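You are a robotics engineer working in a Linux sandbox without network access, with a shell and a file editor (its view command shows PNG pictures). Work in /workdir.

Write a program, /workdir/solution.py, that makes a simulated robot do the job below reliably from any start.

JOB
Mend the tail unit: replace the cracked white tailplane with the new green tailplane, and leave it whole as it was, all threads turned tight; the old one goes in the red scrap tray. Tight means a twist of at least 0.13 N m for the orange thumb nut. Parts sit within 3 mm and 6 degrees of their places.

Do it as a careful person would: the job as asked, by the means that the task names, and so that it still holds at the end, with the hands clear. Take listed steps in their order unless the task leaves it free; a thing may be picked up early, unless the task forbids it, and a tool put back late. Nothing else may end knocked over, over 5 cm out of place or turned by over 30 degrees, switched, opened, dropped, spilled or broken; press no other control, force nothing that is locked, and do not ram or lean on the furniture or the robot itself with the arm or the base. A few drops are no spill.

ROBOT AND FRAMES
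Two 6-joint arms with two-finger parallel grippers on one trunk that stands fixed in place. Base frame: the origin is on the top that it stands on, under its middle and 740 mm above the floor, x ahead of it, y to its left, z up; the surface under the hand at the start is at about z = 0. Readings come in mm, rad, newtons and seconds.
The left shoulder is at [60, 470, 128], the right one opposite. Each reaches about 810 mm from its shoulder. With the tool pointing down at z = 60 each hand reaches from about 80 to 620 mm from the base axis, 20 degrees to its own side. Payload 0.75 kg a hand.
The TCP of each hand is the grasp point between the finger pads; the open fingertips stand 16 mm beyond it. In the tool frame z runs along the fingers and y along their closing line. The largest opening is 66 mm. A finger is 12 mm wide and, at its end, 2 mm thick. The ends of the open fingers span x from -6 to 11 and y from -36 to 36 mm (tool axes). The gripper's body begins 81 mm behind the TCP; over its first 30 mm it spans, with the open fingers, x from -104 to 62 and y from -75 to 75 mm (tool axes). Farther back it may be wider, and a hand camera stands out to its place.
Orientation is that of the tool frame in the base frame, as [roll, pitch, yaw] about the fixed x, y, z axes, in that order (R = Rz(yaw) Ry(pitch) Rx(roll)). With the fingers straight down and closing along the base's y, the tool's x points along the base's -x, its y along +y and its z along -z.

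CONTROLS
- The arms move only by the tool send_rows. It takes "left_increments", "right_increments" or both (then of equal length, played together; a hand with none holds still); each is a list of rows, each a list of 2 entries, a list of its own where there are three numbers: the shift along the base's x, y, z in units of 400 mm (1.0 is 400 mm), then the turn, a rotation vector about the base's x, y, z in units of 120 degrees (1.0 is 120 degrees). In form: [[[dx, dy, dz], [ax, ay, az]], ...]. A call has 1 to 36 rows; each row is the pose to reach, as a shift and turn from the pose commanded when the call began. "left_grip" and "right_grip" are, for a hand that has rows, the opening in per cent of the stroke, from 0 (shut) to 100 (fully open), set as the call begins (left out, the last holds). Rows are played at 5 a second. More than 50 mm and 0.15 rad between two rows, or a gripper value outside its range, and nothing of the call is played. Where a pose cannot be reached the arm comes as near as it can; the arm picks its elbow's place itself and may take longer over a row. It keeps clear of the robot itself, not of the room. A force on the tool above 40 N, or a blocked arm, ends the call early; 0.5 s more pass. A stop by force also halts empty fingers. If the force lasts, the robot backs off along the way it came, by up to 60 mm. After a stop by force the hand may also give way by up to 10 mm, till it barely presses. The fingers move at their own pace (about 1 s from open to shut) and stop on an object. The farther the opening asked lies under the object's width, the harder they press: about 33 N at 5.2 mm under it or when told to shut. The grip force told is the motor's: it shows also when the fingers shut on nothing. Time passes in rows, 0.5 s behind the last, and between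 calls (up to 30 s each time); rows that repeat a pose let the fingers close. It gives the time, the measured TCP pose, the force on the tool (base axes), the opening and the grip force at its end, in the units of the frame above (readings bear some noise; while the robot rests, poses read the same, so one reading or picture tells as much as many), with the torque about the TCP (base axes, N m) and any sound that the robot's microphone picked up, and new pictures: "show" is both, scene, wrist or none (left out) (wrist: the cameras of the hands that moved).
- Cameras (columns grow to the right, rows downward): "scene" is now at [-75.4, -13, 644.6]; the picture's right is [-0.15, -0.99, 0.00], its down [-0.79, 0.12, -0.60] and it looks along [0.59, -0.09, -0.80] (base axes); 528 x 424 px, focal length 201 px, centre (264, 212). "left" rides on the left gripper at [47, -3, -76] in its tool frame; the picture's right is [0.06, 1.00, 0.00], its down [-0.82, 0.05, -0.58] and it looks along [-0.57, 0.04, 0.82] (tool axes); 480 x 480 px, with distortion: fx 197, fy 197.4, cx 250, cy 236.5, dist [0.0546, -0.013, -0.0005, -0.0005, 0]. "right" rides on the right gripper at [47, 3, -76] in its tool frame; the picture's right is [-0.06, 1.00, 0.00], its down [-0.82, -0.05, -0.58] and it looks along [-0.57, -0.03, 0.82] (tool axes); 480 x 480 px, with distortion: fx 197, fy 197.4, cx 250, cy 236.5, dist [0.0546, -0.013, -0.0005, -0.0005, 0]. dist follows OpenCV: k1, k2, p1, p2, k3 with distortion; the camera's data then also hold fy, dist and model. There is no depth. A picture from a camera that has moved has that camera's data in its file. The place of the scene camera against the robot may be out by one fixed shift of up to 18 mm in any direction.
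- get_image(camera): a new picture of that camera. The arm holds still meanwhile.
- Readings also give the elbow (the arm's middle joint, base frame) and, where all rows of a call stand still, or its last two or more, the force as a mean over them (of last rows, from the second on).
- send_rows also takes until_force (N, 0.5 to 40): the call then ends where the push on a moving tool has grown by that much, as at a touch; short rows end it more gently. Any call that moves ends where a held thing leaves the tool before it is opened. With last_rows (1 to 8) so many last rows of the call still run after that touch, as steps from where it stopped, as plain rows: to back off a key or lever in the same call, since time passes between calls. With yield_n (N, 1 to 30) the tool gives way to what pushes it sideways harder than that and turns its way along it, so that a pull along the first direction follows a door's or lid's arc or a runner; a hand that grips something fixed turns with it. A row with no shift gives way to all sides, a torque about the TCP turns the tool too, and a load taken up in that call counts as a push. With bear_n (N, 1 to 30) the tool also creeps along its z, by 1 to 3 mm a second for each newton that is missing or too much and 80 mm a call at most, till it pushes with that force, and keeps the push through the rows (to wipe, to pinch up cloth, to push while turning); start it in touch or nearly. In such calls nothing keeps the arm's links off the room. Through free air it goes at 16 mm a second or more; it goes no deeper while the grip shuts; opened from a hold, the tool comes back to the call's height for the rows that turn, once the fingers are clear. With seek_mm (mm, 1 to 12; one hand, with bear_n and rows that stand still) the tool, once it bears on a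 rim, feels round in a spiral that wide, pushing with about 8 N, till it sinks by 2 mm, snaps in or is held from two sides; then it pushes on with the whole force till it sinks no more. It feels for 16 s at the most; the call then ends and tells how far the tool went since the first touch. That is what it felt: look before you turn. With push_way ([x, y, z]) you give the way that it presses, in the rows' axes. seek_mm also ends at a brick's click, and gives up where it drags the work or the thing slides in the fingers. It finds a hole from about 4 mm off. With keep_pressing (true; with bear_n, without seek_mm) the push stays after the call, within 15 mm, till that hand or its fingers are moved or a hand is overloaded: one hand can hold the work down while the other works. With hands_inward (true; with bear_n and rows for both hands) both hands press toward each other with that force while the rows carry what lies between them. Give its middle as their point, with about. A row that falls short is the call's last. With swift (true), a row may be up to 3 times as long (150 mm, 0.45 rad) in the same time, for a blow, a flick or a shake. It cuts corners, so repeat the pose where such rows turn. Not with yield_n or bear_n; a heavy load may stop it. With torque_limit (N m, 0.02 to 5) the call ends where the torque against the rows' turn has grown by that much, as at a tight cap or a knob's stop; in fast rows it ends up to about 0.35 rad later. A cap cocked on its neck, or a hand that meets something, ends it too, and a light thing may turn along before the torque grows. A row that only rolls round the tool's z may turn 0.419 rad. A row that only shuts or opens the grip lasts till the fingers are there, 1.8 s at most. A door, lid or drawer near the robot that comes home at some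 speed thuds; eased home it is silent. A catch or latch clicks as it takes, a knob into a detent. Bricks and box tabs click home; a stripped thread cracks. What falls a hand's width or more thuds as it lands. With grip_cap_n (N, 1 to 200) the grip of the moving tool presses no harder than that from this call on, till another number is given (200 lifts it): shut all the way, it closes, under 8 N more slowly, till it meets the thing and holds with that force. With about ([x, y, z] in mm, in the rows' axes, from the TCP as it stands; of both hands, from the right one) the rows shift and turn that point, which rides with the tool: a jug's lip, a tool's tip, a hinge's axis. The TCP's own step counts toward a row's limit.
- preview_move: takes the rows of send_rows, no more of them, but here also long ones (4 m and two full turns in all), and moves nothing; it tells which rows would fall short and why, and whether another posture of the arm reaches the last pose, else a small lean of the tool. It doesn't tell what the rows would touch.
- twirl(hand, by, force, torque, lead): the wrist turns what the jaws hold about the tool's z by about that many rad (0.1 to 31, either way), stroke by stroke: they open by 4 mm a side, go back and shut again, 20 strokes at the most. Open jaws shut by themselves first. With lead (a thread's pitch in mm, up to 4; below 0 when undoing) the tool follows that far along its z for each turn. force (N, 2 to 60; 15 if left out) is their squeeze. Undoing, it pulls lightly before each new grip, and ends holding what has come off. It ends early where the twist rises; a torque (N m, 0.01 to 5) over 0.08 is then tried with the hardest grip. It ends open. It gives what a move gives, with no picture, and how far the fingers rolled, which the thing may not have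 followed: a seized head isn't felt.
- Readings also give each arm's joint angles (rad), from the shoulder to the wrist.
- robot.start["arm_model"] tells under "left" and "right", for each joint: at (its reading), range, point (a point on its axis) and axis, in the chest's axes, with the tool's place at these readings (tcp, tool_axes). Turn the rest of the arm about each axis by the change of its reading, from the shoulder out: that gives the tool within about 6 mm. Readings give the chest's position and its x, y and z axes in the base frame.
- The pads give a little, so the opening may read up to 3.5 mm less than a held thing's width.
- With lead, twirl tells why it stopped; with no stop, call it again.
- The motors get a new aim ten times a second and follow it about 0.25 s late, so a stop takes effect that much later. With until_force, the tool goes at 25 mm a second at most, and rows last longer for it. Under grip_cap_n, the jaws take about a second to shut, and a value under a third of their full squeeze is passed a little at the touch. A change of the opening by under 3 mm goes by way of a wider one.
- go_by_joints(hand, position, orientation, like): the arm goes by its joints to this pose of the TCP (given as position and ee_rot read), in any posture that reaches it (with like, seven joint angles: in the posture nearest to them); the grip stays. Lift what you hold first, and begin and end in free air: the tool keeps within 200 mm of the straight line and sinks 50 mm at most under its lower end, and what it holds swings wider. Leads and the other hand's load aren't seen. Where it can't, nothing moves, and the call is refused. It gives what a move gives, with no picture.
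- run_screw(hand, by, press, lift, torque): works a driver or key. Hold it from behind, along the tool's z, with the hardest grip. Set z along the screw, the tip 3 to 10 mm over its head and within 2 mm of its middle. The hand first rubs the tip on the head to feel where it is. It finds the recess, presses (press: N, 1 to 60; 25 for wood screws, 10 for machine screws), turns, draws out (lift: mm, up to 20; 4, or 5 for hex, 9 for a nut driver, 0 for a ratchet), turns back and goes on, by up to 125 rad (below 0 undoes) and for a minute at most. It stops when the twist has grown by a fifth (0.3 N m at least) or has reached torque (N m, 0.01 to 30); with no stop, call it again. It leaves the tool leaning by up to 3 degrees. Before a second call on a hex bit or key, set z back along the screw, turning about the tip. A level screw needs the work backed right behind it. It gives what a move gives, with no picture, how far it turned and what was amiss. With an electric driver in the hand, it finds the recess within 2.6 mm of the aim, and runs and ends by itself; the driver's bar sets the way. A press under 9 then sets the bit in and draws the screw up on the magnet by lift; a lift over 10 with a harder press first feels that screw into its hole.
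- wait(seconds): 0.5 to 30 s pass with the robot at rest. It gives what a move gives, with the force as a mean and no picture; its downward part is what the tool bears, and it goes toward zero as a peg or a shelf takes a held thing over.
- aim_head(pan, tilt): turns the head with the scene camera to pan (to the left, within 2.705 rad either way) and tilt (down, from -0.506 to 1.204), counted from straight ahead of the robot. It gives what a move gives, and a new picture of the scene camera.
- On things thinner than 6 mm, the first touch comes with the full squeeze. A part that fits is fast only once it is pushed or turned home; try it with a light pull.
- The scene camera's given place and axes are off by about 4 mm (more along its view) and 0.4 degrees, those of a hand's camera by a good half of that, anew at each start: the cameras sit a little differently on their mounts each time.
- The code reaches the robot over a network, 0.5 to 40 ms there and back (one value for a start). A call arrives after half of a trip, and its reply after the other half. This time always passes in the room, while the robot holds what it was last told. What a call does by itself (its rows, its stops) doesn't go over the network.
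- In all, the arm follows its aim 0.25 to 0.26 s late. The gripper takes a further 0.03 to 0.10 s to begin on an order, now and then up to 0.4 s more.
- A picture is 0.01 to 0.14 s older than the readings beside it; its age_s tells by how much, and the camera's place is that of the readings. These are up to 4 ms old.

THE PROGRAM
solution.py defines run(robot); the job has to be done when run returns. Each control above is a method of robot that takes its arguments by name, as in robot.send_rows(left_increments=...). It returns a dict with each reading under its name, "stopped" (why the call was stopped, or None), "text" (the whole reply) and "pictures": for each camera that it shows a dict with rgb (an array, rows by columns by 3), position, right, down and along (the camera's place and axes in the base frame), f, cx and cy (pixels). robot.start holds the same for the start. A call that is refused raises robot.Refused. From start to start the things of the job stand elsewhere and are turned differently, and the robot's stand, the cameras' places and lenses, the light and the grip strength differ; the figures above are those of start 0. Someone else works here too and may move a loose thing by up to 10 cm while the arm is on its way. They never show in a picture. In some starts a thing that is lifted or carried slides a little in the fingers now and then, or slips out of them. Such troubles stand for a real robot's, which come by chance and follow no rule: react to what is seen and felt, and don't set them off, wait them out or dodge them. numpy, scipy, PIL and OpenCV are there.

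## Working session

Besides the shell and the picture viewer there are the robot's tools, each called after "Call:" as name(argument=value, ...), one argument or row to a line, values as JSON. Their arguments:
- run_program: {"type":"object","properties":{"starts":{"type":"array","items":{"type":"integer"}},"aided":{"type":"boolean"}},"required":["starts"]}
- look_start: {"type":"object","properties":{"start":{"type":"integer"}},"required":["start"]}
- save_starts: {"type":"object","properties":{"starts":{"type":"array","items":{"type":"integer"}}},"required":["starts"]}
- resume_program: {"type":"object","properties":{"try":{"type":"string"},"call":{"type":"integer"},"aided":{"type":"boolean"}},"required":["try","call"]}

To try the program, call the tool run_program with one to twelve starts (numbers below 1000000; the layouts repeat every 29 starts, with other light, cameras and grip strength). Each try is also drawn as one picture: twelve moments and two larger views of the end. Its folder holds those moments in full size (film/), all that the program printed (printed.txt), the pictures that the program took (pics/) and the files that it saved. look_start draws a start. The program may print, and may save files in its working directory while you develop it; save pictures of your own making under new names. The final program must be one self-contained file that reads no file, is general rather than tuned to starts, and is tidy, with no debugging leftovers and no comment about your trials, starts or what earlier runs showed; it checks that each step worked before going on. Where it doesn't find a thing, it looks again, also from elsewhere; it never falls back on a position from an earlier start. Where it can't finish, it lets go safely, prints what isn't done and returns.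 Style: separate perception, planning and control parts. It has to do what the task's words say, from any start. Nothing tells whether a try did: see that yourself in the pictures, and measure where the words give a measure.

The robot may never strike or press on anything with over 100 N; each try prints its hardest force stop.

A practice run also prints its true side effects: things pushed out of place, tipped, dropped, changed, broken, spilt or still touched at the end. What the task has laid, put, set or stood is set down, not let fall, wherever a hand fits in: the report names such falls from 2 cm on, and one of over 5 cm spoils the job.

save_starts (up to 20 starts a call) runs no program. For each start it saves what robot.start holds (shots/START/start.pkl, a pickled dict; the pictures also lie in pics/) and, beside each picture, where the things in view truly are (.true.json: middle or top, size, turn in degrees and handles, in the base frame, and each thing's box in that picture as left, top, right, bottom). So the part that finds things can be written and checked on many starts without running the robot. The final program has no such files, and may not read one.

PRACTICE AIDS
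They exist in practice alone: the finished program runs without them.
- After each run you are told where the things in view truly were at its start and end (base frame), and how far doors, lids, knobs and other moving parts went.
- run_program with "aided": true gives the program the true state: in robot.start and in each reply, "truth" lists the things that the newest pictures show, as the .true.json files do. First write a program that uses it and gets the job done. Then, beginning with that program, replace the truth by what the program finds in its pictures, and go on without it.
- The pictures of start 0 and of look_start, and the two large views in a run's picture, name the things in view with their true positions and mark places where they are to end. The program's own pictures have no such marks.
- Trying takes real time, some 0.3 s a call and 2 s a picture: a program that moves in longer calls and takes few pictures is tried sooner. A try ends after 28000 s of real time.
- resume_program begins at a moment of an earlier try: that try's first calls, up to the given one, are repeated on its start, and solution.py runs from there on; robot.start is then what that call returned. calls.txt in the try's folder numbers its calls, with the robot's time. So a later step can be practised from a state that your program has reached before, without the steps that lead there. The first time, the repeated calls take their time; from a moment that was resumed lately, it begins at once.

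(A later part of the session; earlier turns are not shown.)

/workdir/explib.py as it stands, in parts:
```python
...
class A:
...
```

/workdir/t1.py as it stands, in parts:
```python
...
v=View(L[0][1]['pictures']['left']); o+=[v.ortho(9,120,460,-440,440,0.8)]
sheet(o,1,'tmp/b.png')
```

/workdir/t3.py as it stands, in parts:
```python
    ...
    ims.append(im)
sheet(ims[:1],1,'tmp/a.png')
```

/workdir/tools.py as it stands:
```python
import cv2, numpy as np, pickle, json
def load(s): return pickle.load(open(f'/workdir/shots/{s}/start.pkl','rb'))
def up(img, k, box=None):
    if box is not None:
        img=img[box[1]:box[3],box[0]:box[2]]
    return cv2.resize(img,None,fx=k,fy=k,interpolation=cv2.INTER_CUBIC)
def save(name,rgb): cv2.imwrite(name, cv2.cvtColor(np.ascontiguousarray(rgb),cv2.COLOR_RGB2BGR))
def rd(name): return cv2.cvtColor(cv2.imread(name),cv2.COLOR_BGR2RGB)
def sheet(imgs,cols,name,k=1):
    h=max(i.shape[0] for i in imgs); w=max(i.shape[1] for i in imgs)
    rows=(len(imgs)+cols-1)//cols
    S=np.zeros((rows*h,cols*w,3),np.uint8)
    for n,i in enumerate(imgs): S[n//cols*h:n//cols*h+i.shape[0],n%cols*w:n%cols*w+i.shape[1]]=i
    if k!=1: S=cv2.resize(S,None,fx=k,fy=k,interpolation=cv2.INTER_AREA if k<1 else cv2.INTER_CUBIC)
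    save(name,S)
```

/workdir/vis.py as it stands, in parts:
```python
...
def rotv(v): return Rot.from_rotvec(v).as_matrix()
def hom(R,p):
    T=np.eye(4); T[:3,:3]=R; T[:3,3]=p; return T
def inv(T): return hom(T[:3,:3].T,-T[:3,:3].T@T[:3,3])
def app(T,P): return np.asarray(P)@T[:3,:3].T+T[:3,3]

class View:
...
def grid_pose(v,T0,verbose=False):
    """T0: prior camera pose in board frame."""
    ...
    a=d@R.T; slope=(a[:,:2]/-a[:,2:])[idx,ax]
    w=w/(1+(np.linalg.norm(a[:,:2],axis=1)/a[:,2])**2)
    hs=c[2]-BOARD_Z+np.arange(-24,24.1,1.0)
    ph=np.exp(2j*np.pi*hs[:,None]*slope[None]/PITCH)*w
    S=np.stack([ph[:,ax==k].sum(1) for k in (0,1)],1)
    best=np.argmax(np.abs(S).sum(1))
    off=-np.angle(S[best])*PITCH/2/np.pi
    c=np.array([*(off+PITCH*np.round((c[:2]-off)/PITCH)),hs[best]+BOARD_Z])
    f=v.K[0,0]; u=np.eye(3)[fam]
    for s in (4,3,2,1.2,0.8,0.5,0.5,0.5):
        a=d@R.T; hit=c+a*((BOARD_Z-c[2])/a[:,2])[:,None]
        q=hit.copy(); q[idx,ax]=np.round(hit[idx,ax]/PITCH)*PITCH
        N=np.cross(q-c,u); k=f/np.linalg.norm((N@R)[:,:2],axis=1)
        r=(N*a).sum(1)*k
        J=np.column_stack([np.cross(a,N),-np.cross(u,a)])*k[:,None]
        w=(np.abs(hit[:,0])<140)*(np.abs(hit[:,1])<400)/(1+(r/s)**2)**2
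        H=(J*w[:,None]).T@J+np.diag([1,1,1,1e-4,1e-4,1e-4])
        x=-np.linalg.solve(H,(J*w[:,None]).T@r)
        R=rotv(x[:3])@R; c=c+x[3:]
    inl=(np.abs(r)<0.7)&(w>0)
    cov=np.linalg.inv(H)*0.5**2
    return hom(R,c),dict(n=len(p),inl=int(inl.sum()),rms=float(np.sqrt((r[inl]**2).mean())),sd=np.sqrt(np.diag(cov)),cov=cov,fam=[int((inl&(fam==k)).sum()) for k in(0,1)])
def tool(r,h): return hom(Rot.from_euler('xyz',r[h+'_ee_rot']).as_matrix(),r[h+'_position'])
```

Call:
run_program(
  starts=[0,3,4],
)

```text
start 0: the program ran to its end; ended at 166 s after 141 calls; force stops 0; side effects: none; picture: runs/005_start0/film.png
truly, at the start (base frame, mm): new green tailplane middle [345.0, 250.0, 33.0], turned -90.0 degrees; orange thumb nut middle [270.0, 26.0, 93.0], turned -90.0 degrees; orange thumb nut middle [270.0, -26.0, 93.0], turned -90.0 degrees; cracked white tailplane middle [270.0, 0.0, 82.0], turned -90.0 degrees; tail scrap top [365.0, -235.0, 13.0], turned -90.0 degrees; red scrap tray middle [365.0, -235.0, 24.0], turned -90.0 degrees; tail boom middle [276.0, 0.0, 78.0], turned -90.0 degrees; tail repair board middle [290.0, 0.0, 15.0], turned -90.0 degrees; tail leaflet middle [551.0, -12.0, 133.0], turned -88.0 degrees
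truly, at the end (base frame, mm): new green tailplane middle [345.0, 250.0, 33.0], turned -90.0 degrees; orange thumb nut middle [270.0, 26.0, 93.0], turned -90.0 degrees; orange thumb nut middle [270.0, -26.0, 93.0], turned -90.0 degrees; cracked white tailplane middle [270.0, 0.0, 82.0], turned -90.0 degrees; tail scrap top [365.0, -235.0, 13.0], turned -90.0 degrees; tail boom middle [276.0, 0.0, 78.0], turned -90.0 degrees; tail repair board middle [290.0, 0.0, 15.0], turned -90.0 degrees; red scrap tray middle [365.0, -235.0, 24.0], turned -90.0 degrees; tail leaflet middle [551.0, -12.0, 133.0], turned -88.0 degrees
.2 -0.9] -> [259.0, -15.3, 154.1] [-1.01  1.32  0.22] F [3.8, 6.4, 0.0] [0.09, -0.01, 0.02] 66.1 None t 150.7
rnd right d [ 16.1  -9.5 -17.9] [-0.6 -1.3  0.8] -> [272.2, -25.6, 136.9] [-1.81  0.21  1.01] F [3.1, 6.3, 1.9] [-0.07, 0.12, 0.01] 66.1 None t 151.7
rnd right d [-3.6  2.7  8.4] [-0.5  0.9 -2.9] -> [270.0, -26.5, 147.9] [-2.2   0.6  -1.46] F [-1.7, -2.5, -2.0] [0.15, 0.0, 0.0] 66.1 None t 152.8
rnd right d [ 3.5 -1.1 -2.7] [-2.2  0.6  1.4] -> [270.9, -26.6, 157.3] [-2.9   0.65 -0.59] F [-3.1, -6.5, -1.0] [0.13, -0.02, -0.03] 66.1 None t 153.6
rnd right d [-5.  -0.8 24. ] [ 2.7 -0.5 -1.4] -> [269.2, -26.1, 163.3] [-2.08  0.94 -1.51] F [0.4, 2.9, -0.5] [-0.02, -0.05, 0.0] 66.1 None t 154.7
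rnd right d [13.1  6.9 -6. ] [0.1 1.  2.1] -> [279.5, -20.7, 174.2] [-0.27  1.2   0.21] F [-2.7, -6.6, -2.3] [0.14, -0.11, -0.02] 66.1 None t 155.4
rnd right d [ -6.2  -6.4 -20.3] [ 1.1 -3.3 -0.7] -> [275.6, -27.1, 139.6] [-0.9  -1.03 -0.33] F [4.1, 7.8, 1.0] [-0.14, 0.06, 0.0] 66.1 None t 156.6
rnd right d [-4.9 -5.3 16.7] [-1.4  1.7  0.9] -> [270.2, -32.1, 151.6] [-2.5   0.51  0.45] F [-1.0, -0.2, -3.2] [0.11, -0.1, 0.01] 66.1 None t 157.3
rnd right d [-1.6 14.6 -2.1] [-0.3 -1.7 -2.1] -> [267.8, -18.8, 167.6] [-0.52 -2.   -1.65] F [-3.3, -6.4, -2.2] [0.13, -0.05, -0.01] 66.1 None t 158.4
rnd right d [ 9.4 -8.6 -5.1] [2.4 0.8 0.8] -> [277.6, -24.1, 151.1] [-0.1  -0.69 -0.89] F [2.7, 6.9, 1.6] [-0.12, 0.05, -0.02] 66.1 None t 159.2
rnd right d [-9.4  3.8 -3. ] [-2.6 -0.4  1.5] -> [268.4, -23.3, 156.2] [-1.4  -1.33  0.59] F [-2.1, -4.8, -1.2] [0.15, -0.03, 0.0] 66.1 None t 160.3
rnd right d [ 7.7 -6.4  6.6] [-0.8  1.3  0.7] -> [274.2, -28.5, 164.9] [-1.92 -0.54  1.57] F [-2.4, -6.3, -3.2] [0.06, -0.1, 0.01] 66.1 None t 161.2
rnd right d [-4.  16.7 -7.6] [ 2.1  0.3 -0.9] -> [272.1, -14.8, 159.1] [-0.09 -0.    0.61] F [-3.0, -5.7, -0.8] [-0.14, 0.03, 0.02] 66.1 None t 162.3
rnd right d [ -0.9 -17.2  -0.6] [ 2.8  0.1 -3. ] -> [272.3, -26.9, 145.5] [ 1.42  0.78 -2.05] F [2.5, 6.4, 1.5] [-0.13, -0.01, 0.03] 66.1 None t 163.0
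rnd right d [-3.8  7.4  2.9] [-2.   1.2  2.1] -> [269.7, -22.5, 162.6] [ 1.07  1.09 -0.39] F [-3.0, -6.0, -3.0] [0.13, -0.12, -0.03] 66.1 None t 164.2
rnd right d [  1.1 -10.1  -1.6] [-3.2  0.2  2. ] -> [267.0, -31.6, 161.9] [-1.61  1.98  1.72] F [-3.7, -6.2, -2.3] [0.15, -0.01, -0.05] 66.1 None t 164.9
rnd right d [-4.7 -1.1 -8.5] [ 0.6 -4.9 -3.1] -> [265.5, -31.2, 139.3] [-3.09 -2.37 -1.24] F [2.8, 6.4, 0.7] [-0.11, 0.08, -0.02] 66.1 None t 166.0

start 3: the program ran to its end; ended at 164 s after 141 calls; force stops 0; side effects: none; picture: runs/005_start3/film.png
truly, at the start (base frame, mm): new green tailplane middle [395.0, 200.0, 33.0], turned -90.0 degrees; orange thumb nut middle [320.0, -24.0, 93.0], turned -90.0 degrees; orange thumb nut middle [320.0, -76.0, 93.0], turned -90.0 degrees; cracked white tailplane middle [320.0, -50.0, 82.0], turned -90.0 degrees; tail scrap top [415.0, -285.0, 13.0], turned -90.0 degrees; tail boom middle [326.0, -50.0, 78.0], turned -90.0 degrees; tail repair board middle [340.0, -50.0, 15.0], turned -90.0 degrees; tail leaflet middle [598.0, -34.0, 133.0], turned -92.0 degrees; red scrap tray middle [415.0, -285.0, 24.0], turned -90.0 degrees
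truly, at the end (base frame, mm): new green tailplane middle [395.0, 200.0, 33.0], turned -90.0 degrees; orange thumb nut middle [320.0, -24.0, 93.0], turned -90.0 degrees; orange thumb nut middle [320.0, -76.0, 93.0], turned -90.0 degrees; cracked white tailplane middle [320.0, -50.0, 82.0], turned -90.0 degrees; tail scrap top [415.0, -285.0, 13.0], turned -90.0 degrees; tail boom middle [326.0, -50.0, 78.0], turned -90.0 degrees; tail repair board middle [340.0, -50.0, 15.0], turned -90.0 degrees; red scrap tray middle [415.0, -285.0, 24.0], turned -90.0 degrees; tail leaflet middle [598.0, -34.0, 133.0], turned -92.0 degrees
.7 -1.2 -0.9] -> [260.2, -17.6, 155.2] [-1.41  1.32  0.22] F [3.9, 8.3, 1.3] [-0.05, 0.09, 0.01] 66.0 None t 148.5
rnd right d [ 16.1  -9.5 -17.9] [-0.6 -1.3  0.8] -> [272.6, -26.6, 137.4] [-1.87  0.21  1.13] F [3.8, 7.6, 1.0] [-0.08, 0.13, 0.01] 66.0 None t 149.4
rnd right d [-3.6  2.7  8.4] [-0.5  0.9 -2.9] -> [271.6, -27.4, 148.8] [-2.2   0.61 -1.68] F [-2.0, -3.5, -3.0] [0.13, -0.07, 0.01] 66.0 None t 150.6
rnd right d [ 3.5 -1.1 -2.7] [-2.2  0.6  1.4] -> [272.9, -28.1, 158.0] [-2.9   0.54 -0.77] F [-3.3, -7.7, -2.5] [0.1, -0.06, -0.02] 66.0 None t 151.3
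rnd right d [-5.  -0.8 24. ] [ 2.7 -0.5 -1.4] -> [270.7, -26.7, 164.3] [-2.2   0.84 -1.97] F [2.1, 4.6, 0.0] [-0.09, 0.0, 0.03] 66.0 None t 152.4
rnd right d [13.1  6.9 -6. ] [0.1 1.  2.1] -> [279.7, -21.8, 175.0] [-0.38  1.2   0.1 ] F [-3.2, -6.4, -4.5] [0.1, -0.09, -0.01] 66.0 None t 153.1
rnd right d [ -6.2  -6.4 -20.3] [ 1.1 -3.3 -0.7] -> [277.4, -25.4, 140.6] [-0.78 -1.2  -0.33] F [4.2, 8.2, 0.9] [-0.08, 0.08, 0.0] 66.0 None t 154.2
rnd right d [-4.9 -5.3 16.7] [-1.4  1.7  0.9] -> [270.8, -32.3, 153.0] [-2.79  0.62  0.34] F [-0.4, -0.7, -3.1] [0.14, -0.06, -0.02] 66.0 None t 155.2
rnd right d [-1.6 14.6 -2.1] [-0.3 -1.7 -2.1] -> [269.5, -19.1, 169.7] [-1.15 -1.88 -1.48] F [-3.4, -7.9, -3.3] [0.16, -0.06, 0.01] 66.0 None t 156.3
rnd right d [ 9.4 -8.6 -5.1] [2.4 0.8 0.8] -> [278.4, -23.1, 149.8] [-0.32 -0.51 -0.89] F [3.5, 8.0, 1.1] [-0.11, 0.01, -0.02] 66.0 None t 157.0
rnd right d [-9.4  3.8 -3. ] [-2.6 -0.4  1.5] -> [270.0, -23.4, 154.3] [-1.69 -1.1   0.65] F [-1.9, -3.6, -2.1] [0.11, 0.0, 0.01] 66.0 None t 158.1
rnd right d [ 7.7 -6.4  6.6] [-0.8  1.3  0.7] -> [275.5, -28.9, 163.2] [-2.09 -0.14  1.58] F [-2.9, -5.8, -1.9] [0.07, -0.06, 0.0] 66.0 None t 158.8
rnd right d [-4.  16.7 -7.6] [ 2.1  0.3 -0.9] -> [272.8, -15.4, 160.2] [-0.09  0.23  0.61] F [-2.7, -6.7, -2.1] [-0.12, 0.03, 0.01] 66.0 None t 160.0
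rnd right d [ -0.9 -17.2  -0.6] [ 2.8  0.1 -3. ] -> [271.9, -26.2, 145.8] [ 1.48  0.6  -2.22] F [3.5, 7.4, 1.6] [-0.08, 0.03, 0.02] 66.0 None t 160.7
rnd right d [-3.8  7.4  2.9] [-2.   1.2  2.1] -> [269.0, -23.8, 162.4] [ 1.13  1.48 -0.62] F [-2.8, -6.9, -2.7] [0.08, -0.1, -0.02] 66.0 None t 161.8
rnd right d [  1.1 -10.1  -1.6] [-3.2  0.2  2. ] -> [268.3, -32.3, 161.7] [-1.71  1.59  1.15] F [-3.3, -6.9, -2.3] [0.09, -0.02, 0.02] 66.0 None t 162.5
rnd right d [-4.7 -1.1 -8.5] [ 0.6 -4.9 -3.1] -> [265.1, -31.7, 138.7] [-3.1  -2.48 -1.48] F [2.9, 7.3, 1.3] [-0.14, 0.06, 0.01] 66.0 None t 163.6

start 4: the program ran to its end; ended at 163 s after 141 calls; force stops 0; side effects: none; picture: runs/005_start4/film.png
truly, at the start (base frame, mm): new green tailplane middle [395.0, 300.0, 33.0], turned -90.0 degrees; orange thumb nut middle [320.0, 76.0, 93.0], turned -90.0 degrees; orange thumb nut middle [320.0, 24.0, 93.0], turned -90.0 degrees; cracked white tailplane middle [320.0, 50.0, 82.0], turned -90.0 degrees; tail scrap top [415.0, -185.0, 13.0], turned -90.0 degrees; tail boom middle [326.0, 50.0, 78.0], turned -90.0 degrees; red scrap tray middle [415.0, -185.0, 24.0], turned -90.0 degrees; tail repair board middle [340.0, 50.0, 15.0], turned -90.0 degrees; tail leaflet middle [599.0, 86.0, 133.0], turned -90.0 degrees
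truly, at the end (base frame, mm): new green tailplane middle [395.0, 300.0, 33.0], turned -90.0 degrees; orange thumb nut middle [320.0, 76.0, 93.0], turned -90.0 degrees; orange thumb nut middle [320.0, 24.0, 93.0], turned -90.0 degrees; cracked white tailplane middle [320.0, 50.0, 82.0], turned -90.0 degrees; tail boom middle [326.0, 50.0, 78.0], turned -90.0 degrees; tail repair board middle [340.0, 50.0, 15.0], turned -90.0 degrees; red scrap tray middle [415.0, -185.0, 24.0], turned -90.0 degrees; tail leaflet middle [599.0, 86.0, 133.0], turned -90.0 degrees
2 -0.9] -> [257.9, -17.4, 152.8] [-1.53  1.77  0.52] F [3.0, 7.0, -0.2] [-0.01, 0.01, 0.02] 65.7 None t 147.7
rnd right d [ 16.1  -9.5 -17.9] [-0.6 -1.3  0.8] -> [271.3, -26.3, 135.7] [-2.33  0.49  1.13] F [3.0, 7.7, 1.4] [-0.07, 0.09, -0.04] 65.7 None t 148.6
rnd right d [-3.6  2.7  8.4] [-0.5  0.9 -2.9] -> [269.6, -26.6, 146.7] [-2.49  0.95 -1.39] F [0.2, -0.9, -2.3] [0.09, -0.09, 0.01] 65.7 None t 149.7
rnd right d [ 3.5 -1.1 -2.7] [-2.2  0.6  1.4] -> [270.6, -26.5, 158.1] [-3.01  0.93 -0.47] F [-3.0, -7.1, -2.0] [0.09, 0.02, -0.01] 65.7 None t 150.4
rnd right d [-5.  -0.8 24. ] [ 2.7 -0.5 -1.4] -> [268.1, -26.3, 162.7] [-2.71  1.35 -1.26] F [1.8, 3.8, -0.9] [-0.06, -0.02, 0.02] 65.7 None t 151.5
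rnd right d [13.1  6.9 -6. ] [0.1 1.  2.1] -> [279.1, -21.1, 176.0] [-0.32  1.32  0.38] F [-2.7, -8.2, -3.3] [0.05, -0.12, -0.02] 65.7 None t 152.3
rnd right d [ -6.2  -6.4 -20.3] [ 1.1 -3.3 -0.7] -> [275.1, -26.0, 138.8] [-1.18 -0.69  0.2 ] F [4.1, 6.8, 0.7] [-0.13, 0.08, -0.01] 65.7 None t 153.4
rnd right d [-4.9 -5.3 16.7] [-1.4  1.7  0.9] -> [270.2, -31.6, 151.4] [-2.79  0.56  0.51] F [-0.3, 0.2, -2.3] [0.05, -0.09, 0.0] 65.7 None t 154.2
rnd right d [-1.6 14.6 -2.1] [-0.3 -1.7 -2.1] -> [267.8, -19.0, 170.3] [-1.14 -1.71 -1.2 ] F [-2.5, -6.5, -2.0] [0.13, 0.0, 0.0] 65.7 None t 155.3
rnd right d [ 9.4 -8.6 -5.1] [2.4 0.8 0.8] -> [276.9, -24.4, 148.1] [-0.49 -0.23 -0.67] F [2.8, 7.4, 1.3] [-0.11, 0.03, -0.01] 65.7 None t 156.1
rnd right d [-9.4  3.8 -3. ] [-2.6 -0.4  1.5] -> [268.5, -23.7, 156.0] [-1.69 -0.81  0.77] F [-1.0, -4.7, -2.1] [0.11, -0.03, 0.02] 65.7 None t 157.2
rnd right d [ 7.7 -6.4  6.6] [-0.8  1.3  0.7] -> [274.5, -29.4, 166.2] [-2.21 -0.03  1.81] F [-2.8, -4.8, -2.1] [0.08, -0.09, -0.03] 65.7 None t 157.9
rnd right d [-4.  16.7 -7.6] [ 2.1  0.3 -0.9] -> [272.2, -14.6, 161.1] [-0.32  0.4   0.78] F [-2.9, -6.3, -2.1] [-0.1, 0.0, -0.01] 65.7 None t 159.0
rnd right d [ -0.9 -17.2  -0.6] [ 2.8  0.1 -3. ] -> [270.8, -26.8, 144.4] [ 1.02  0.96 -1.82] F [4.0, 6.4, 0.7] [-0.06, 0.01, 0.02] 65.7 None t 159.7
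rnd right d [-3.8  7.4  2.9] [-2.   1.2  2.1] -> [267.5, -23.7, 163.9] [ 1.13  1.49 -0.39] F [-2.8, -6.5, -1.3] [0.11, -0.09, -0.01] 65.7 None t 160.8
rnd right d [  1.1 -10.1  -1.6] [-3.2  0.2  2. ] -> [266.3, -32.1, 163.0] [-1.84  2.03  1.96] F [-3.7, -6.5, -1.5] [0.13, -0.01, -0.02] 65.7 None t 161.6
rnd right d [-4.7 -1.1 -8.5] [ 0.6 -4.9 -3.1] -> [264.3, -32.2, 138.1] [-3.09 -2.26 -1.13] F [3.5, 7.9, 1.7] [-0.11, 0.08, 0.01] 65.7 None t 162.7
```

```bash
cd /workdir; cat > kin.py <<'EOF'
from vis import *
J6=[0,1,3,4,5,6]
class Chain:
    def __init__(s,start,h):
        m=start['arm_model'][h]
        s.at=np.array(m['at'])[J6]; s.axis=np.array(m['axis'])[J6]; s.axis/=np.linalg.norm(s.axis,axis=1)[:,None]
        s.point=np.array(m['point'])[J6]+[0,0,128.]
        u,_,vt=np.linalg.svd(np.array(m['tool_axes']).T)
        s.T0=hom(u@vt,np.array(m['tcp'])+[0,0,128.]); s.range=np.array(m['range'])[J6]
    def fk(s,q):
        T=np.eye(4); ax=[];pt=[]
        for a,p,d in zip(s.axis,s.point,q-s.at):
            ax.append(T[:3,:3]@a); pt.append(app(T,p))
            R=rotv(a*d); T=T@hom(R,p-R@p)
        T=T@s.T0; ax=np.array(ax); pt=np.array(pt)
        return T,np.vstack([np.cross(ax,T[:3,3]-pt).T,ax.T])
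    def ik(s,T,q):
        q=np.array(q,float)
        for _ in range(30):
            F,J=s.fk(q); e=diff(T,F)
            st=np.linalg.solve(J,e); q+=st*min(1,0.5/max(np.abs(st).max(),1e-9))
            if np.abs(st).max()<1e-7: break
        return q
def diff(A,B): return np.r_[A[:3,3]-B[:3,3],Rot.from_matrix(A[:3,:3]@B[:3,:3].T).as_rotvec()]
def joints(r,h): return np.array(r[h+'_joint angles'])[J6]
EOF
cat >> tools.py <<'EOF'
def plot(series,name,W=1400,Hh=170,labels=None):
    ims=[]
    for k,ss in enumerate(series):
        im=np.full((Hh,W,3),255,np.uint8)
        ss=[np.asarray(s,float) for s in ss]
        lo=min(np.nanmin(s) for s in ss); hi=max(np.nanmax(s) for s in ss)+1e-9
        for s,c in zip(ss,[(255,0,0),(0,0,255),(0,150,0),(0,0,0)]):
            pts=np.column_stack([60+np.arange(len(s))*(W-70)/max(1,len(s)-1),Hh-8-(s-lo)/(hi-lo)*(Hh-16)]).astype(int)
            cv2.polylines(im,[pts],False,c,1,cv2.LINE_AA)
            for p in pts: cv2.circle(im,tuple(int(x) for x in p),2,c,-1)
        cv2.putText(im,'%.4g'%hi,(0,14),0,0.45,(0,0,0)); cv2.putText(im,'%.4g'%lo,(0,Hh-6),0,0.45,(0,0,0))
        if labels: cv2.putText(im,labels[k],(0,Hh//2),0,0.5,(0,0,0))
        im[-1]=0; ims.append(im)
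    sheet(ims,1,name)
EOF
cat > t4.py <<'EOF'
from tools import *; from kin import *
import sys
np.set_printoptions(precision=2,suppress=True,linewidth=200)
L=pickle.load(open('runs/005_start0/log.pkl','rb'))
st=L[0][1]; h='right'; ch=Chain(st,h)
C=tool(st,h); Q=[];QC=[];E=[];tags=[]
for tag,r in L[1:]:
    hh,dp,rv=r['cmd']
    if hh!=h: continue
    C=hom(rotv(rv)@C[:3,:3],C[:3,3]+dp)
    q=joints(r,h); qq=ch.ik(tool(r,h),q)
    Q.append(qq); QC.append(ch.ik(C,q)); E.append(qq-q); tags.append(tag)
Q=np.array(Q);QC=np.array(QC);E=np.array(E)
print(np.abs(E).max(0)*1000,E.std(0)*1000)
k=tags.index('fr')+1
plot([[1000*(Q[k:,j]-Q[k,j]),1000*(QC[k:,j]-Q[k,j])] for j in range(6)],'tmp/a.png')
plot([[1000*(QC[:,j]-Q[:,j])] for j in range(6)],'tmp/b.png')
EOF
python3 t4.py
```

```text
[1.78 3.07 3.3  1.95 2.81 4.17] [0.79 0.88 1.24 0.82 1.17 0.94]
```

View /workdir/tmp/a.png

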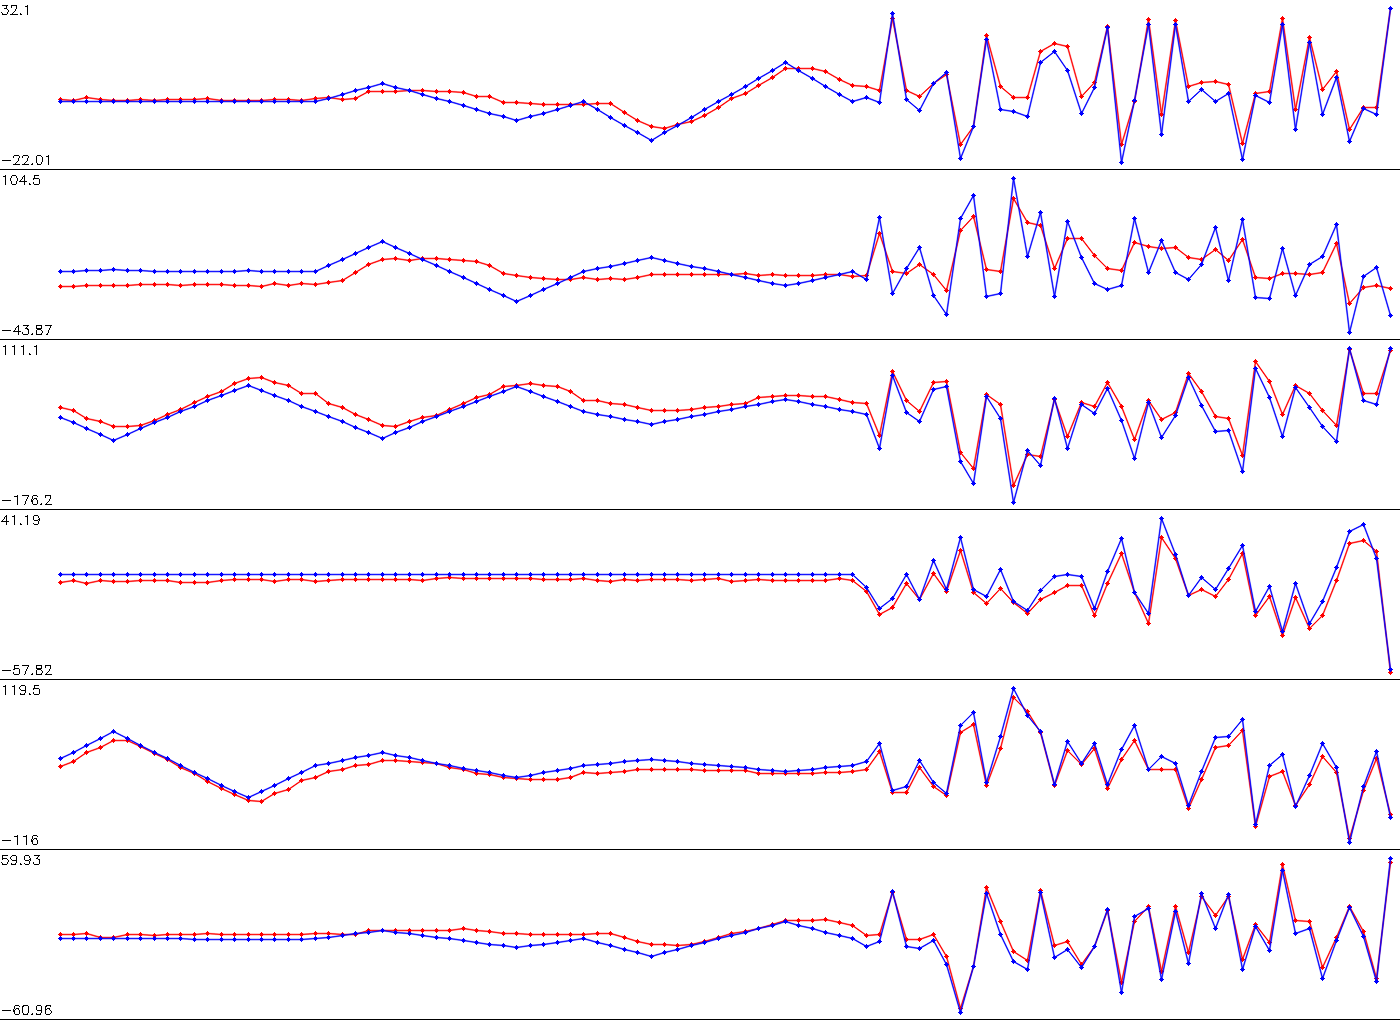

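View /workdir/tmp/b.png

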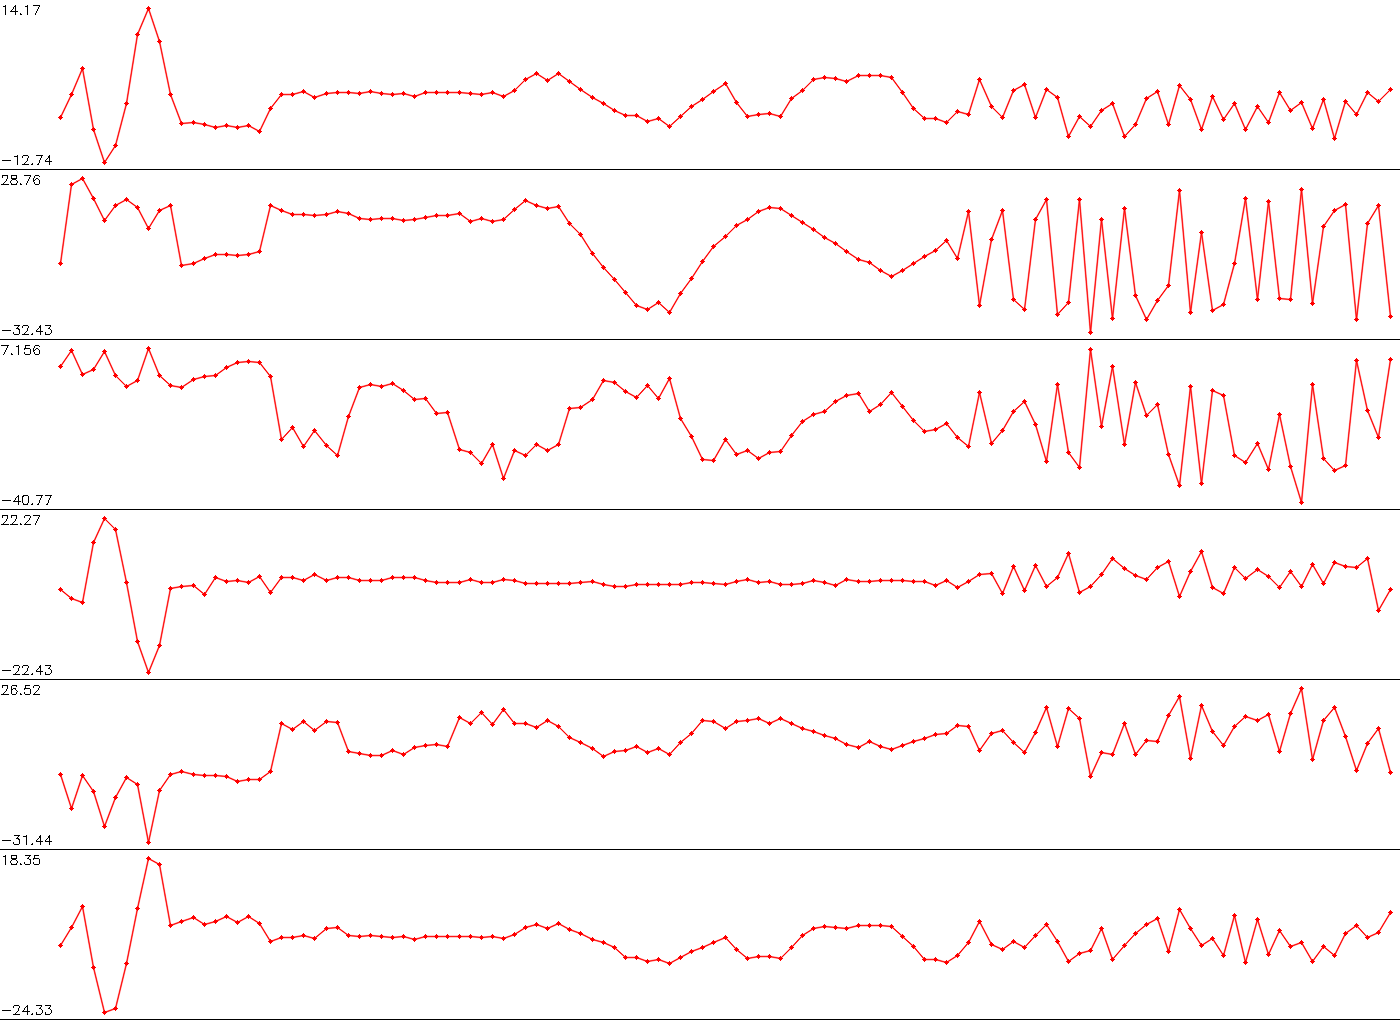

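```bash
cd /workdir; python3 - <<'EOF'
import re
s=open('vis.py').read()
s=s.replace("""    inl=(np.abs(r)<0.7)&(w>0)
""","""    inl=(np.abs(r)<0.7)&(w>0)
    v.grid=(p[inl],q[inl],fam[inl])
    if verbose: print('slide',c-c_first)
""").replace("    f=v.K[0,0]; u=np.eye(3)[fam]\n","    f=v.K[0,0]; u=np.eye(3)[fam]; c_first=c.copy(); R_first=R.copy()\n").replace("print('slide',c-c_first)","print('first',c_first-T0[:3,3],'slide',c-c_first,np.degrees(Rot.from_matrix(R@R_first.T).as_rotvec()))")
open('vis.py','w').write(s)
EOF
cat > t5.py <<'EOF'
from tools import *; from kin import *
import sys
np.set_printoptions(precision=2,suppress=True,linewidth=200)
NOM={'right':hom(rotv(np.radians([-26.9,-28.55,90.21])),[47.0,2.85,-76.3]),'left':hom(rotv(np.radians([-28.1,-26.45,83.63])),[47.0,-2.85,-76.3])}
def board(s):
    t=json.load(open(f'shots/{s}/pics/000_scene.true.json'))['things']
    b=[x for x in t if 'board' in x['name']][0]['centre']; return hom(np.eye(3),[b[0],b[1],0])
if __name__=='__main__':
  for s in (0,3):
    L=pickle.load(open(f'runs/005_start{s}/log.pkl','rb')); B=board(s)
    for tag,r in L:
        for c,p in (r.get('pictures') or {}).items():
            if c=='scene' or tag=='open' or (tag=='fr' and s): continue
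            v=View(p); out=grid_pose(v,inv(B)@v.told,verbose=tag=='start')
            if out is None: print(tag,None); continue
            T,i=out; T=B@T
            Tt=T@inv(NOM[c]); Tr=tool(r,c)
            print(s,tag,c,i['inl'],'%.2f'%i['rms'],'pos',Tr[:3,3],'dtcp',Tt[:3,3]-Tr[:3,3],'rot',np.degrees(Rot.from_matrix(Tt[:3,:3]@Tr[:3,:3].T).as_rotvec()),'yaw %.0f'%np.degrees(r[c+'_ee_rot'][2]%6.283-3.1416))
EOF
python3 t5.py
```

```text
first [-1.56 18.36  4.  ] slide [  1.03 -19.01  -0.16] [ 2.78  0.19 -0.33]
0 start right 1450 0.15 pos [ 328.4 -133.1  243.3] dtcp [-1.69  1.25  3.04] rot [0.83 1.08 1.83] yaw 0
first [-5.1  -3.61  1.  ] slide [ 0.15 49.95 -2.34] [-6.48 -0.04  0.32]
0 start left 2186 0.22 pos [276.3  89.4 287. ] dtcp [-5.03 44.54 -1.29] rot [-1.67 -0.26 -0.56] yaw -0
0 roll left 2331 0.20 pos [259.3 229.8 109.2] dtcp [-3.57 -4.3  -1.66] rot [-1.55 -0.4   0.01] yaw 0
0 roll left 2426 0.19 pos [257.9 230.7 107.1] dtcp [-3.03 -3.98 -1.87] rot [-1.5  -0.72  0.03] yaw -45
0 roll left 1953 0.16 pos [257.9 231.2 106.7] dtcp [-2.02 -4.13 -2.02] rot [-1.66 -0.73  0.08] yaw -89
0 roll left 2451 0.19 pos [258.3 231.1 106.3] dtcp [-3.14 -3.9  -1.76] rot [-1.5  -0.81  0.09] yaw -45
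0 roll left 2323 0.20 pos [258.2 231.2 106.1] dtcp [-3.58 -4.27 -1.73] rot [-1.6  -0.4   0.04] yaw -0
0 roll left 2332 0.15 pos [258.  231.4 106. ] dtcp [-4.15 -4.87 -1.83] rot [-1.73 -0.45  0.01] yaw 45
0 roll left 1760 0.15 pos [258.1 232.3 105.7] dtcp [-3.97 -5.94 -1.76] rot [-1.86 -0.39 -0.05] yaw 90
0 roll left 2268 0.14 pos [257.8 231.9 105.7] dtcp [-4.23 -5.08 -1.79] rot [-1.71 -0.42 -0.  ] yaw 46
0 roll left 2316 0.20 pos [257.9 231.  105.8] dtcp [-3.5  -4.51 -1.84] rot [-1.53 -0.42  0.06] yaw 0
0 roll right 2188 0.13 pos [ 261.2 -230.4  108.8] dtcp [-1.87  3.89  2.92] rot [0.84 0.92 1.18] yaw 0
0 roll right 1908 0.10 pos [ 260.5 -231.   106.6] dtcp [0.23 3.2  2.58] rot [0.55 1.07 1.26] yaw -45
0 roll right 1528 0.14 pos [ 259.5 -231.4  105.4] dtcp [1.24 1.35 2.76] rot [0.53 1.21 1.15] yaw -90
0 roll right 1890 0.10 pos [ 259.7 -231.6  105.3] dtcp [0.44 3.47 2.63] rot [0.6  1.11 1.15] yaw -45
0 roll right 2217 0.13 pos [ 259.6 -231.   105.2] dtcp [-1.69  4.21  2.72] rot [0.79 1.02 1.15] yaw -0
0 roll right 2118 0.09 pos [ 260.1 -231.5  104.6] dtcp [-3.41  3.07  2.73] rot [1.02 1.15 1.16] yaw 44
0 roll right 1590 0.13 pos [ 259.2 -232.3  104.8] dtcp [-4.26  1.11  2.69] rot [1.19 1.32 1.24] yaw 90
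0 roll right 2146 0.09 pos [ 259.6 -231.1  104.7] dtcp [-3.41  2.99  2.78] rot [1.   1.15 1.19] yaw 45
0 roll right 2224 0.12 pos [ 259.9 -231.   104.5] dtcp [-1.62  3.89  2.7 ] rot [0.81 0.96 1.14] yaw 0
0 fr right 1841 0.16 pos [272.4 -26.1 169.7] dtcp [-1.29  1.79  3.32] rot [0.52 1.31 1.75] yaw -0
0 fr right 1880 0.17 pos [272.2 -26.6 171.1] dtcp [-1.4   1.86  3.14] rot [0.49 1.24 1.76] yaw -0
0 fr right 1856 0.16 pos [272.2 -26.3 175.3] dtcp [-1.26  1.65  2.61] rot [0.54 1.36 1.78] yaw -0
0 fr right 1873 0.16 pos [272.1 -26.4 177. ] dtcp [-1.29  1.5   3.27] rot [0.48 1.28 1.67] yaw 0
0 fr right 1929 0.16 pos [272.1 -27.1 179.8] dtcp [-1.53  1.91  3.  ] rot [0.55 1.27 1.68] yaw 0
0 fr right 1951 0.17 pos [272.1 -27.1 180. ] dtcp [-1.55  1.9   3.49] rot [0.56 1.26 1.8 ] yaw -0
0 fr right 1944 0.16 pos [272.6 -25.5 178.7] dtcp [-1.39  1.59  4.16] rot [0.57 1.2  1.8 ] yaw -0
0 fr right 1912 0.16 pos [272.8 -25.5 175.8] dtcp [-1.64  1.62  3.71] rot [0.51 1.22 1.78] yaw -0
0 fr right 1874 0.16 pos [272.6 -25.5 172.9] dtcp [-1.3   1.84  3.51] rot [0.5  1.25 1.76] yaw -0
0 fr right 1864 0.16 pos [272.9 -25.  170.1] dtcp [-1.45  1.74  3.81] rot [0.47 1.31 1.75] yaw -0
0 fr right 1863 0.17 pos [272.7 -25.7 166.1] dtcp [-1.43  1.99  3.67] rot [0.54 1.31 1.73] yaw -0
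0 fr right 1841 0.15 pos [272.4 -25.6 162.4] dtcp [-1.18  1.98  3.76] rot [0.54 1.3  1.72] yaw -0
0 fr right 1817 0.15 pos [272.7 -25.5 159.8] dtcp [-1.46  2.03  4.01] rot [0.47 1.27 1.71] yaw -0
0 fr right 1797 0.16 pos [272.2 -26.3 155.8] dtcp [-1.27  2.22  3.72] rot [0.54 1.23 1.68] yaw -0
0 fr right 1740 0.16 pos [272.2 -26.3 153. ] dtcp [-1.25  2.21  3.82] rot [0.54 1.25 1.67] yaw -0
0 fr right 1731 0.16 pos [272.  -26.6 153. ] dtcp [-1.27  2.22  3.62] rot [0.46 1.28 1.67] yaw -0
0 fr right 1728 0.15 pos [271.9 -27.1 154.1] dtcp [-1.43  2.06  3.31] rot [0.59 1.31 1.67] yaw -0
0 fr right 1811 0.15 pos [271.7 -26.9 156.7] dtcp [-1.12  2.03  3.26] rot [0.47 1.32 1.69] yaw -0
0 fr right 1829 0.16 pos [272.  -26.6 160.8] dtcp [-1.41  2.    3.15] rot [0.48 1.27 1.71] yaw -0
0 fr right 1823 0.15 pos [271.4 -27.4 161. ] dtcp [-1.23  2.02  3.6 ] rot [0.48 1.32 1.71] yaw -0
first [  8.42  -9.25 -24.  ] slide [-16.07   9.58  -3.66] [-1.51 -2.49 -0.34]
3 start right 505 0.29 pos [ 289.9 -203.8  294.3] dtcp [ -8.02 -15.4  -25.1 ] rot [-9.69 -0.64 -3.1 ] yaw 0
first [-7.78 15.8   3.  ] slide [ 1.53 32.2   3.33] [-4.94  0.23  0.33]
3 start left 1941 0.16 pos [347.3  72.3 242.4] dtcp [-5.62 46.06  6.41] rot [-1.48  0.21 -0.81] yaw -0
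3 roll left 1597 0.19 pos [258.7 232.  106.6] dtcp [-5.98 -4.08  6.89] rot [-1.2   0.05 -0.04] yaw 0
3 roll left 1871 0.21 pos [259.7 232.  106.6] dtcp [-5.39 -0.47  6.98] rot [-1.34  0.4  -0.03] yaw -45
3 roll left 1738 0.24 pos [260.  231.7 107. ] dtcp [-3.02  2.    6.84] rot [-1.3   0.61 -0.04] yaw -89
3 roll left 1844 0.21 pos [260.4 231.9 107.2] dtcp [-5.47 -0.55  6.89] rot [-1.4   0.46 -0.08] yaw -45
3 roll left 1628 0.20 pos [260.5 231.9 107.2] dtcp [-5.89 -4.28  6.62] rot [-1.29  0.06 -0.1 ] yaw -0
3 roll left 1887 0.15 pos [260.6 231.8 107.2] dtcp [-3.69 -6.59  6.44] rot [-1.18 -0.03 -0.04] yaw 44
3 roll left 1371 0.16 pos [260.8 232.  107.1] dtcp [-0.31 -6.8   6.37] rot [-1.04  0.12 -0.13] yaw 90
3 roll left 1906 0.15 pos [260.8 231.9 107. ] dtcp [-3.74 -6.64  6.42] rot [-1.23  0.01 -0.08] yaw 45
3 roll left 1594 0.19 pos [260.  231.7 107.1] dtcp [-5.83 -4.34  6.6 ] rot [-1.2  0.1 -0.1] yaw 0
3 roll right 1499 0.12 pos [ 258.9 -230.3  108.4] dtcp [ 2.18 -5.27  0.28] rot [-0.79  1.74 -3.39] yaw 0
3 roll right 1836 0.10 pos [ 259.6 -230.5  105.9] dtcp [ 1.78 -6.28  0.23] rot [-0.73  1.63 -3.29] yaw -45
3 roll right 1455 0.13 pos [ 259.2 -231.   105.4] dtcp [ 1.06 -7.12  0.8 ] rot [-0.8   1.93 -3.37] yaw -90
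3 roll right 1831 0.10 pos [ 259.2 -229.8  105.4] dtcp [ 1.58 -6.58  0.32] rot [-0.79  1.62 -3.36] yaw -45
3 roll right 1533 0.13 pos [ 259.7 -230.6  105.1] dtcp [ 1.73 -5.22  0.32] rot [-0.78  1.76 -3.37] yaw -0
3 roll right 1886 0.10 pos [ 258.6 -230.2  104.9] dtcp [ 1.41 -4.15  0.43] rot [-0.8   1.79 -3.36] yaw 45
3 roll right 1581 0.13 pos [ 259.  -230.6  104.8] dtcp [ 0.16 -3.95  0.49] rot [-0.87  1.69 -3.33] yaw 90
3 roll right 1896 0.10 pos [ 259.2 -230.8  104.5] dtcp [ 1.19 -4.24  0.52] rot [-0.78  1.75 -3.39] yaw 45
3 roll right 1517 0.12 pos [ 259.2 -230.9  104.4] dtcp [ 1.99 -5.31  0.32] rot [-0.76  1.81 -3.34] yaw 0
```

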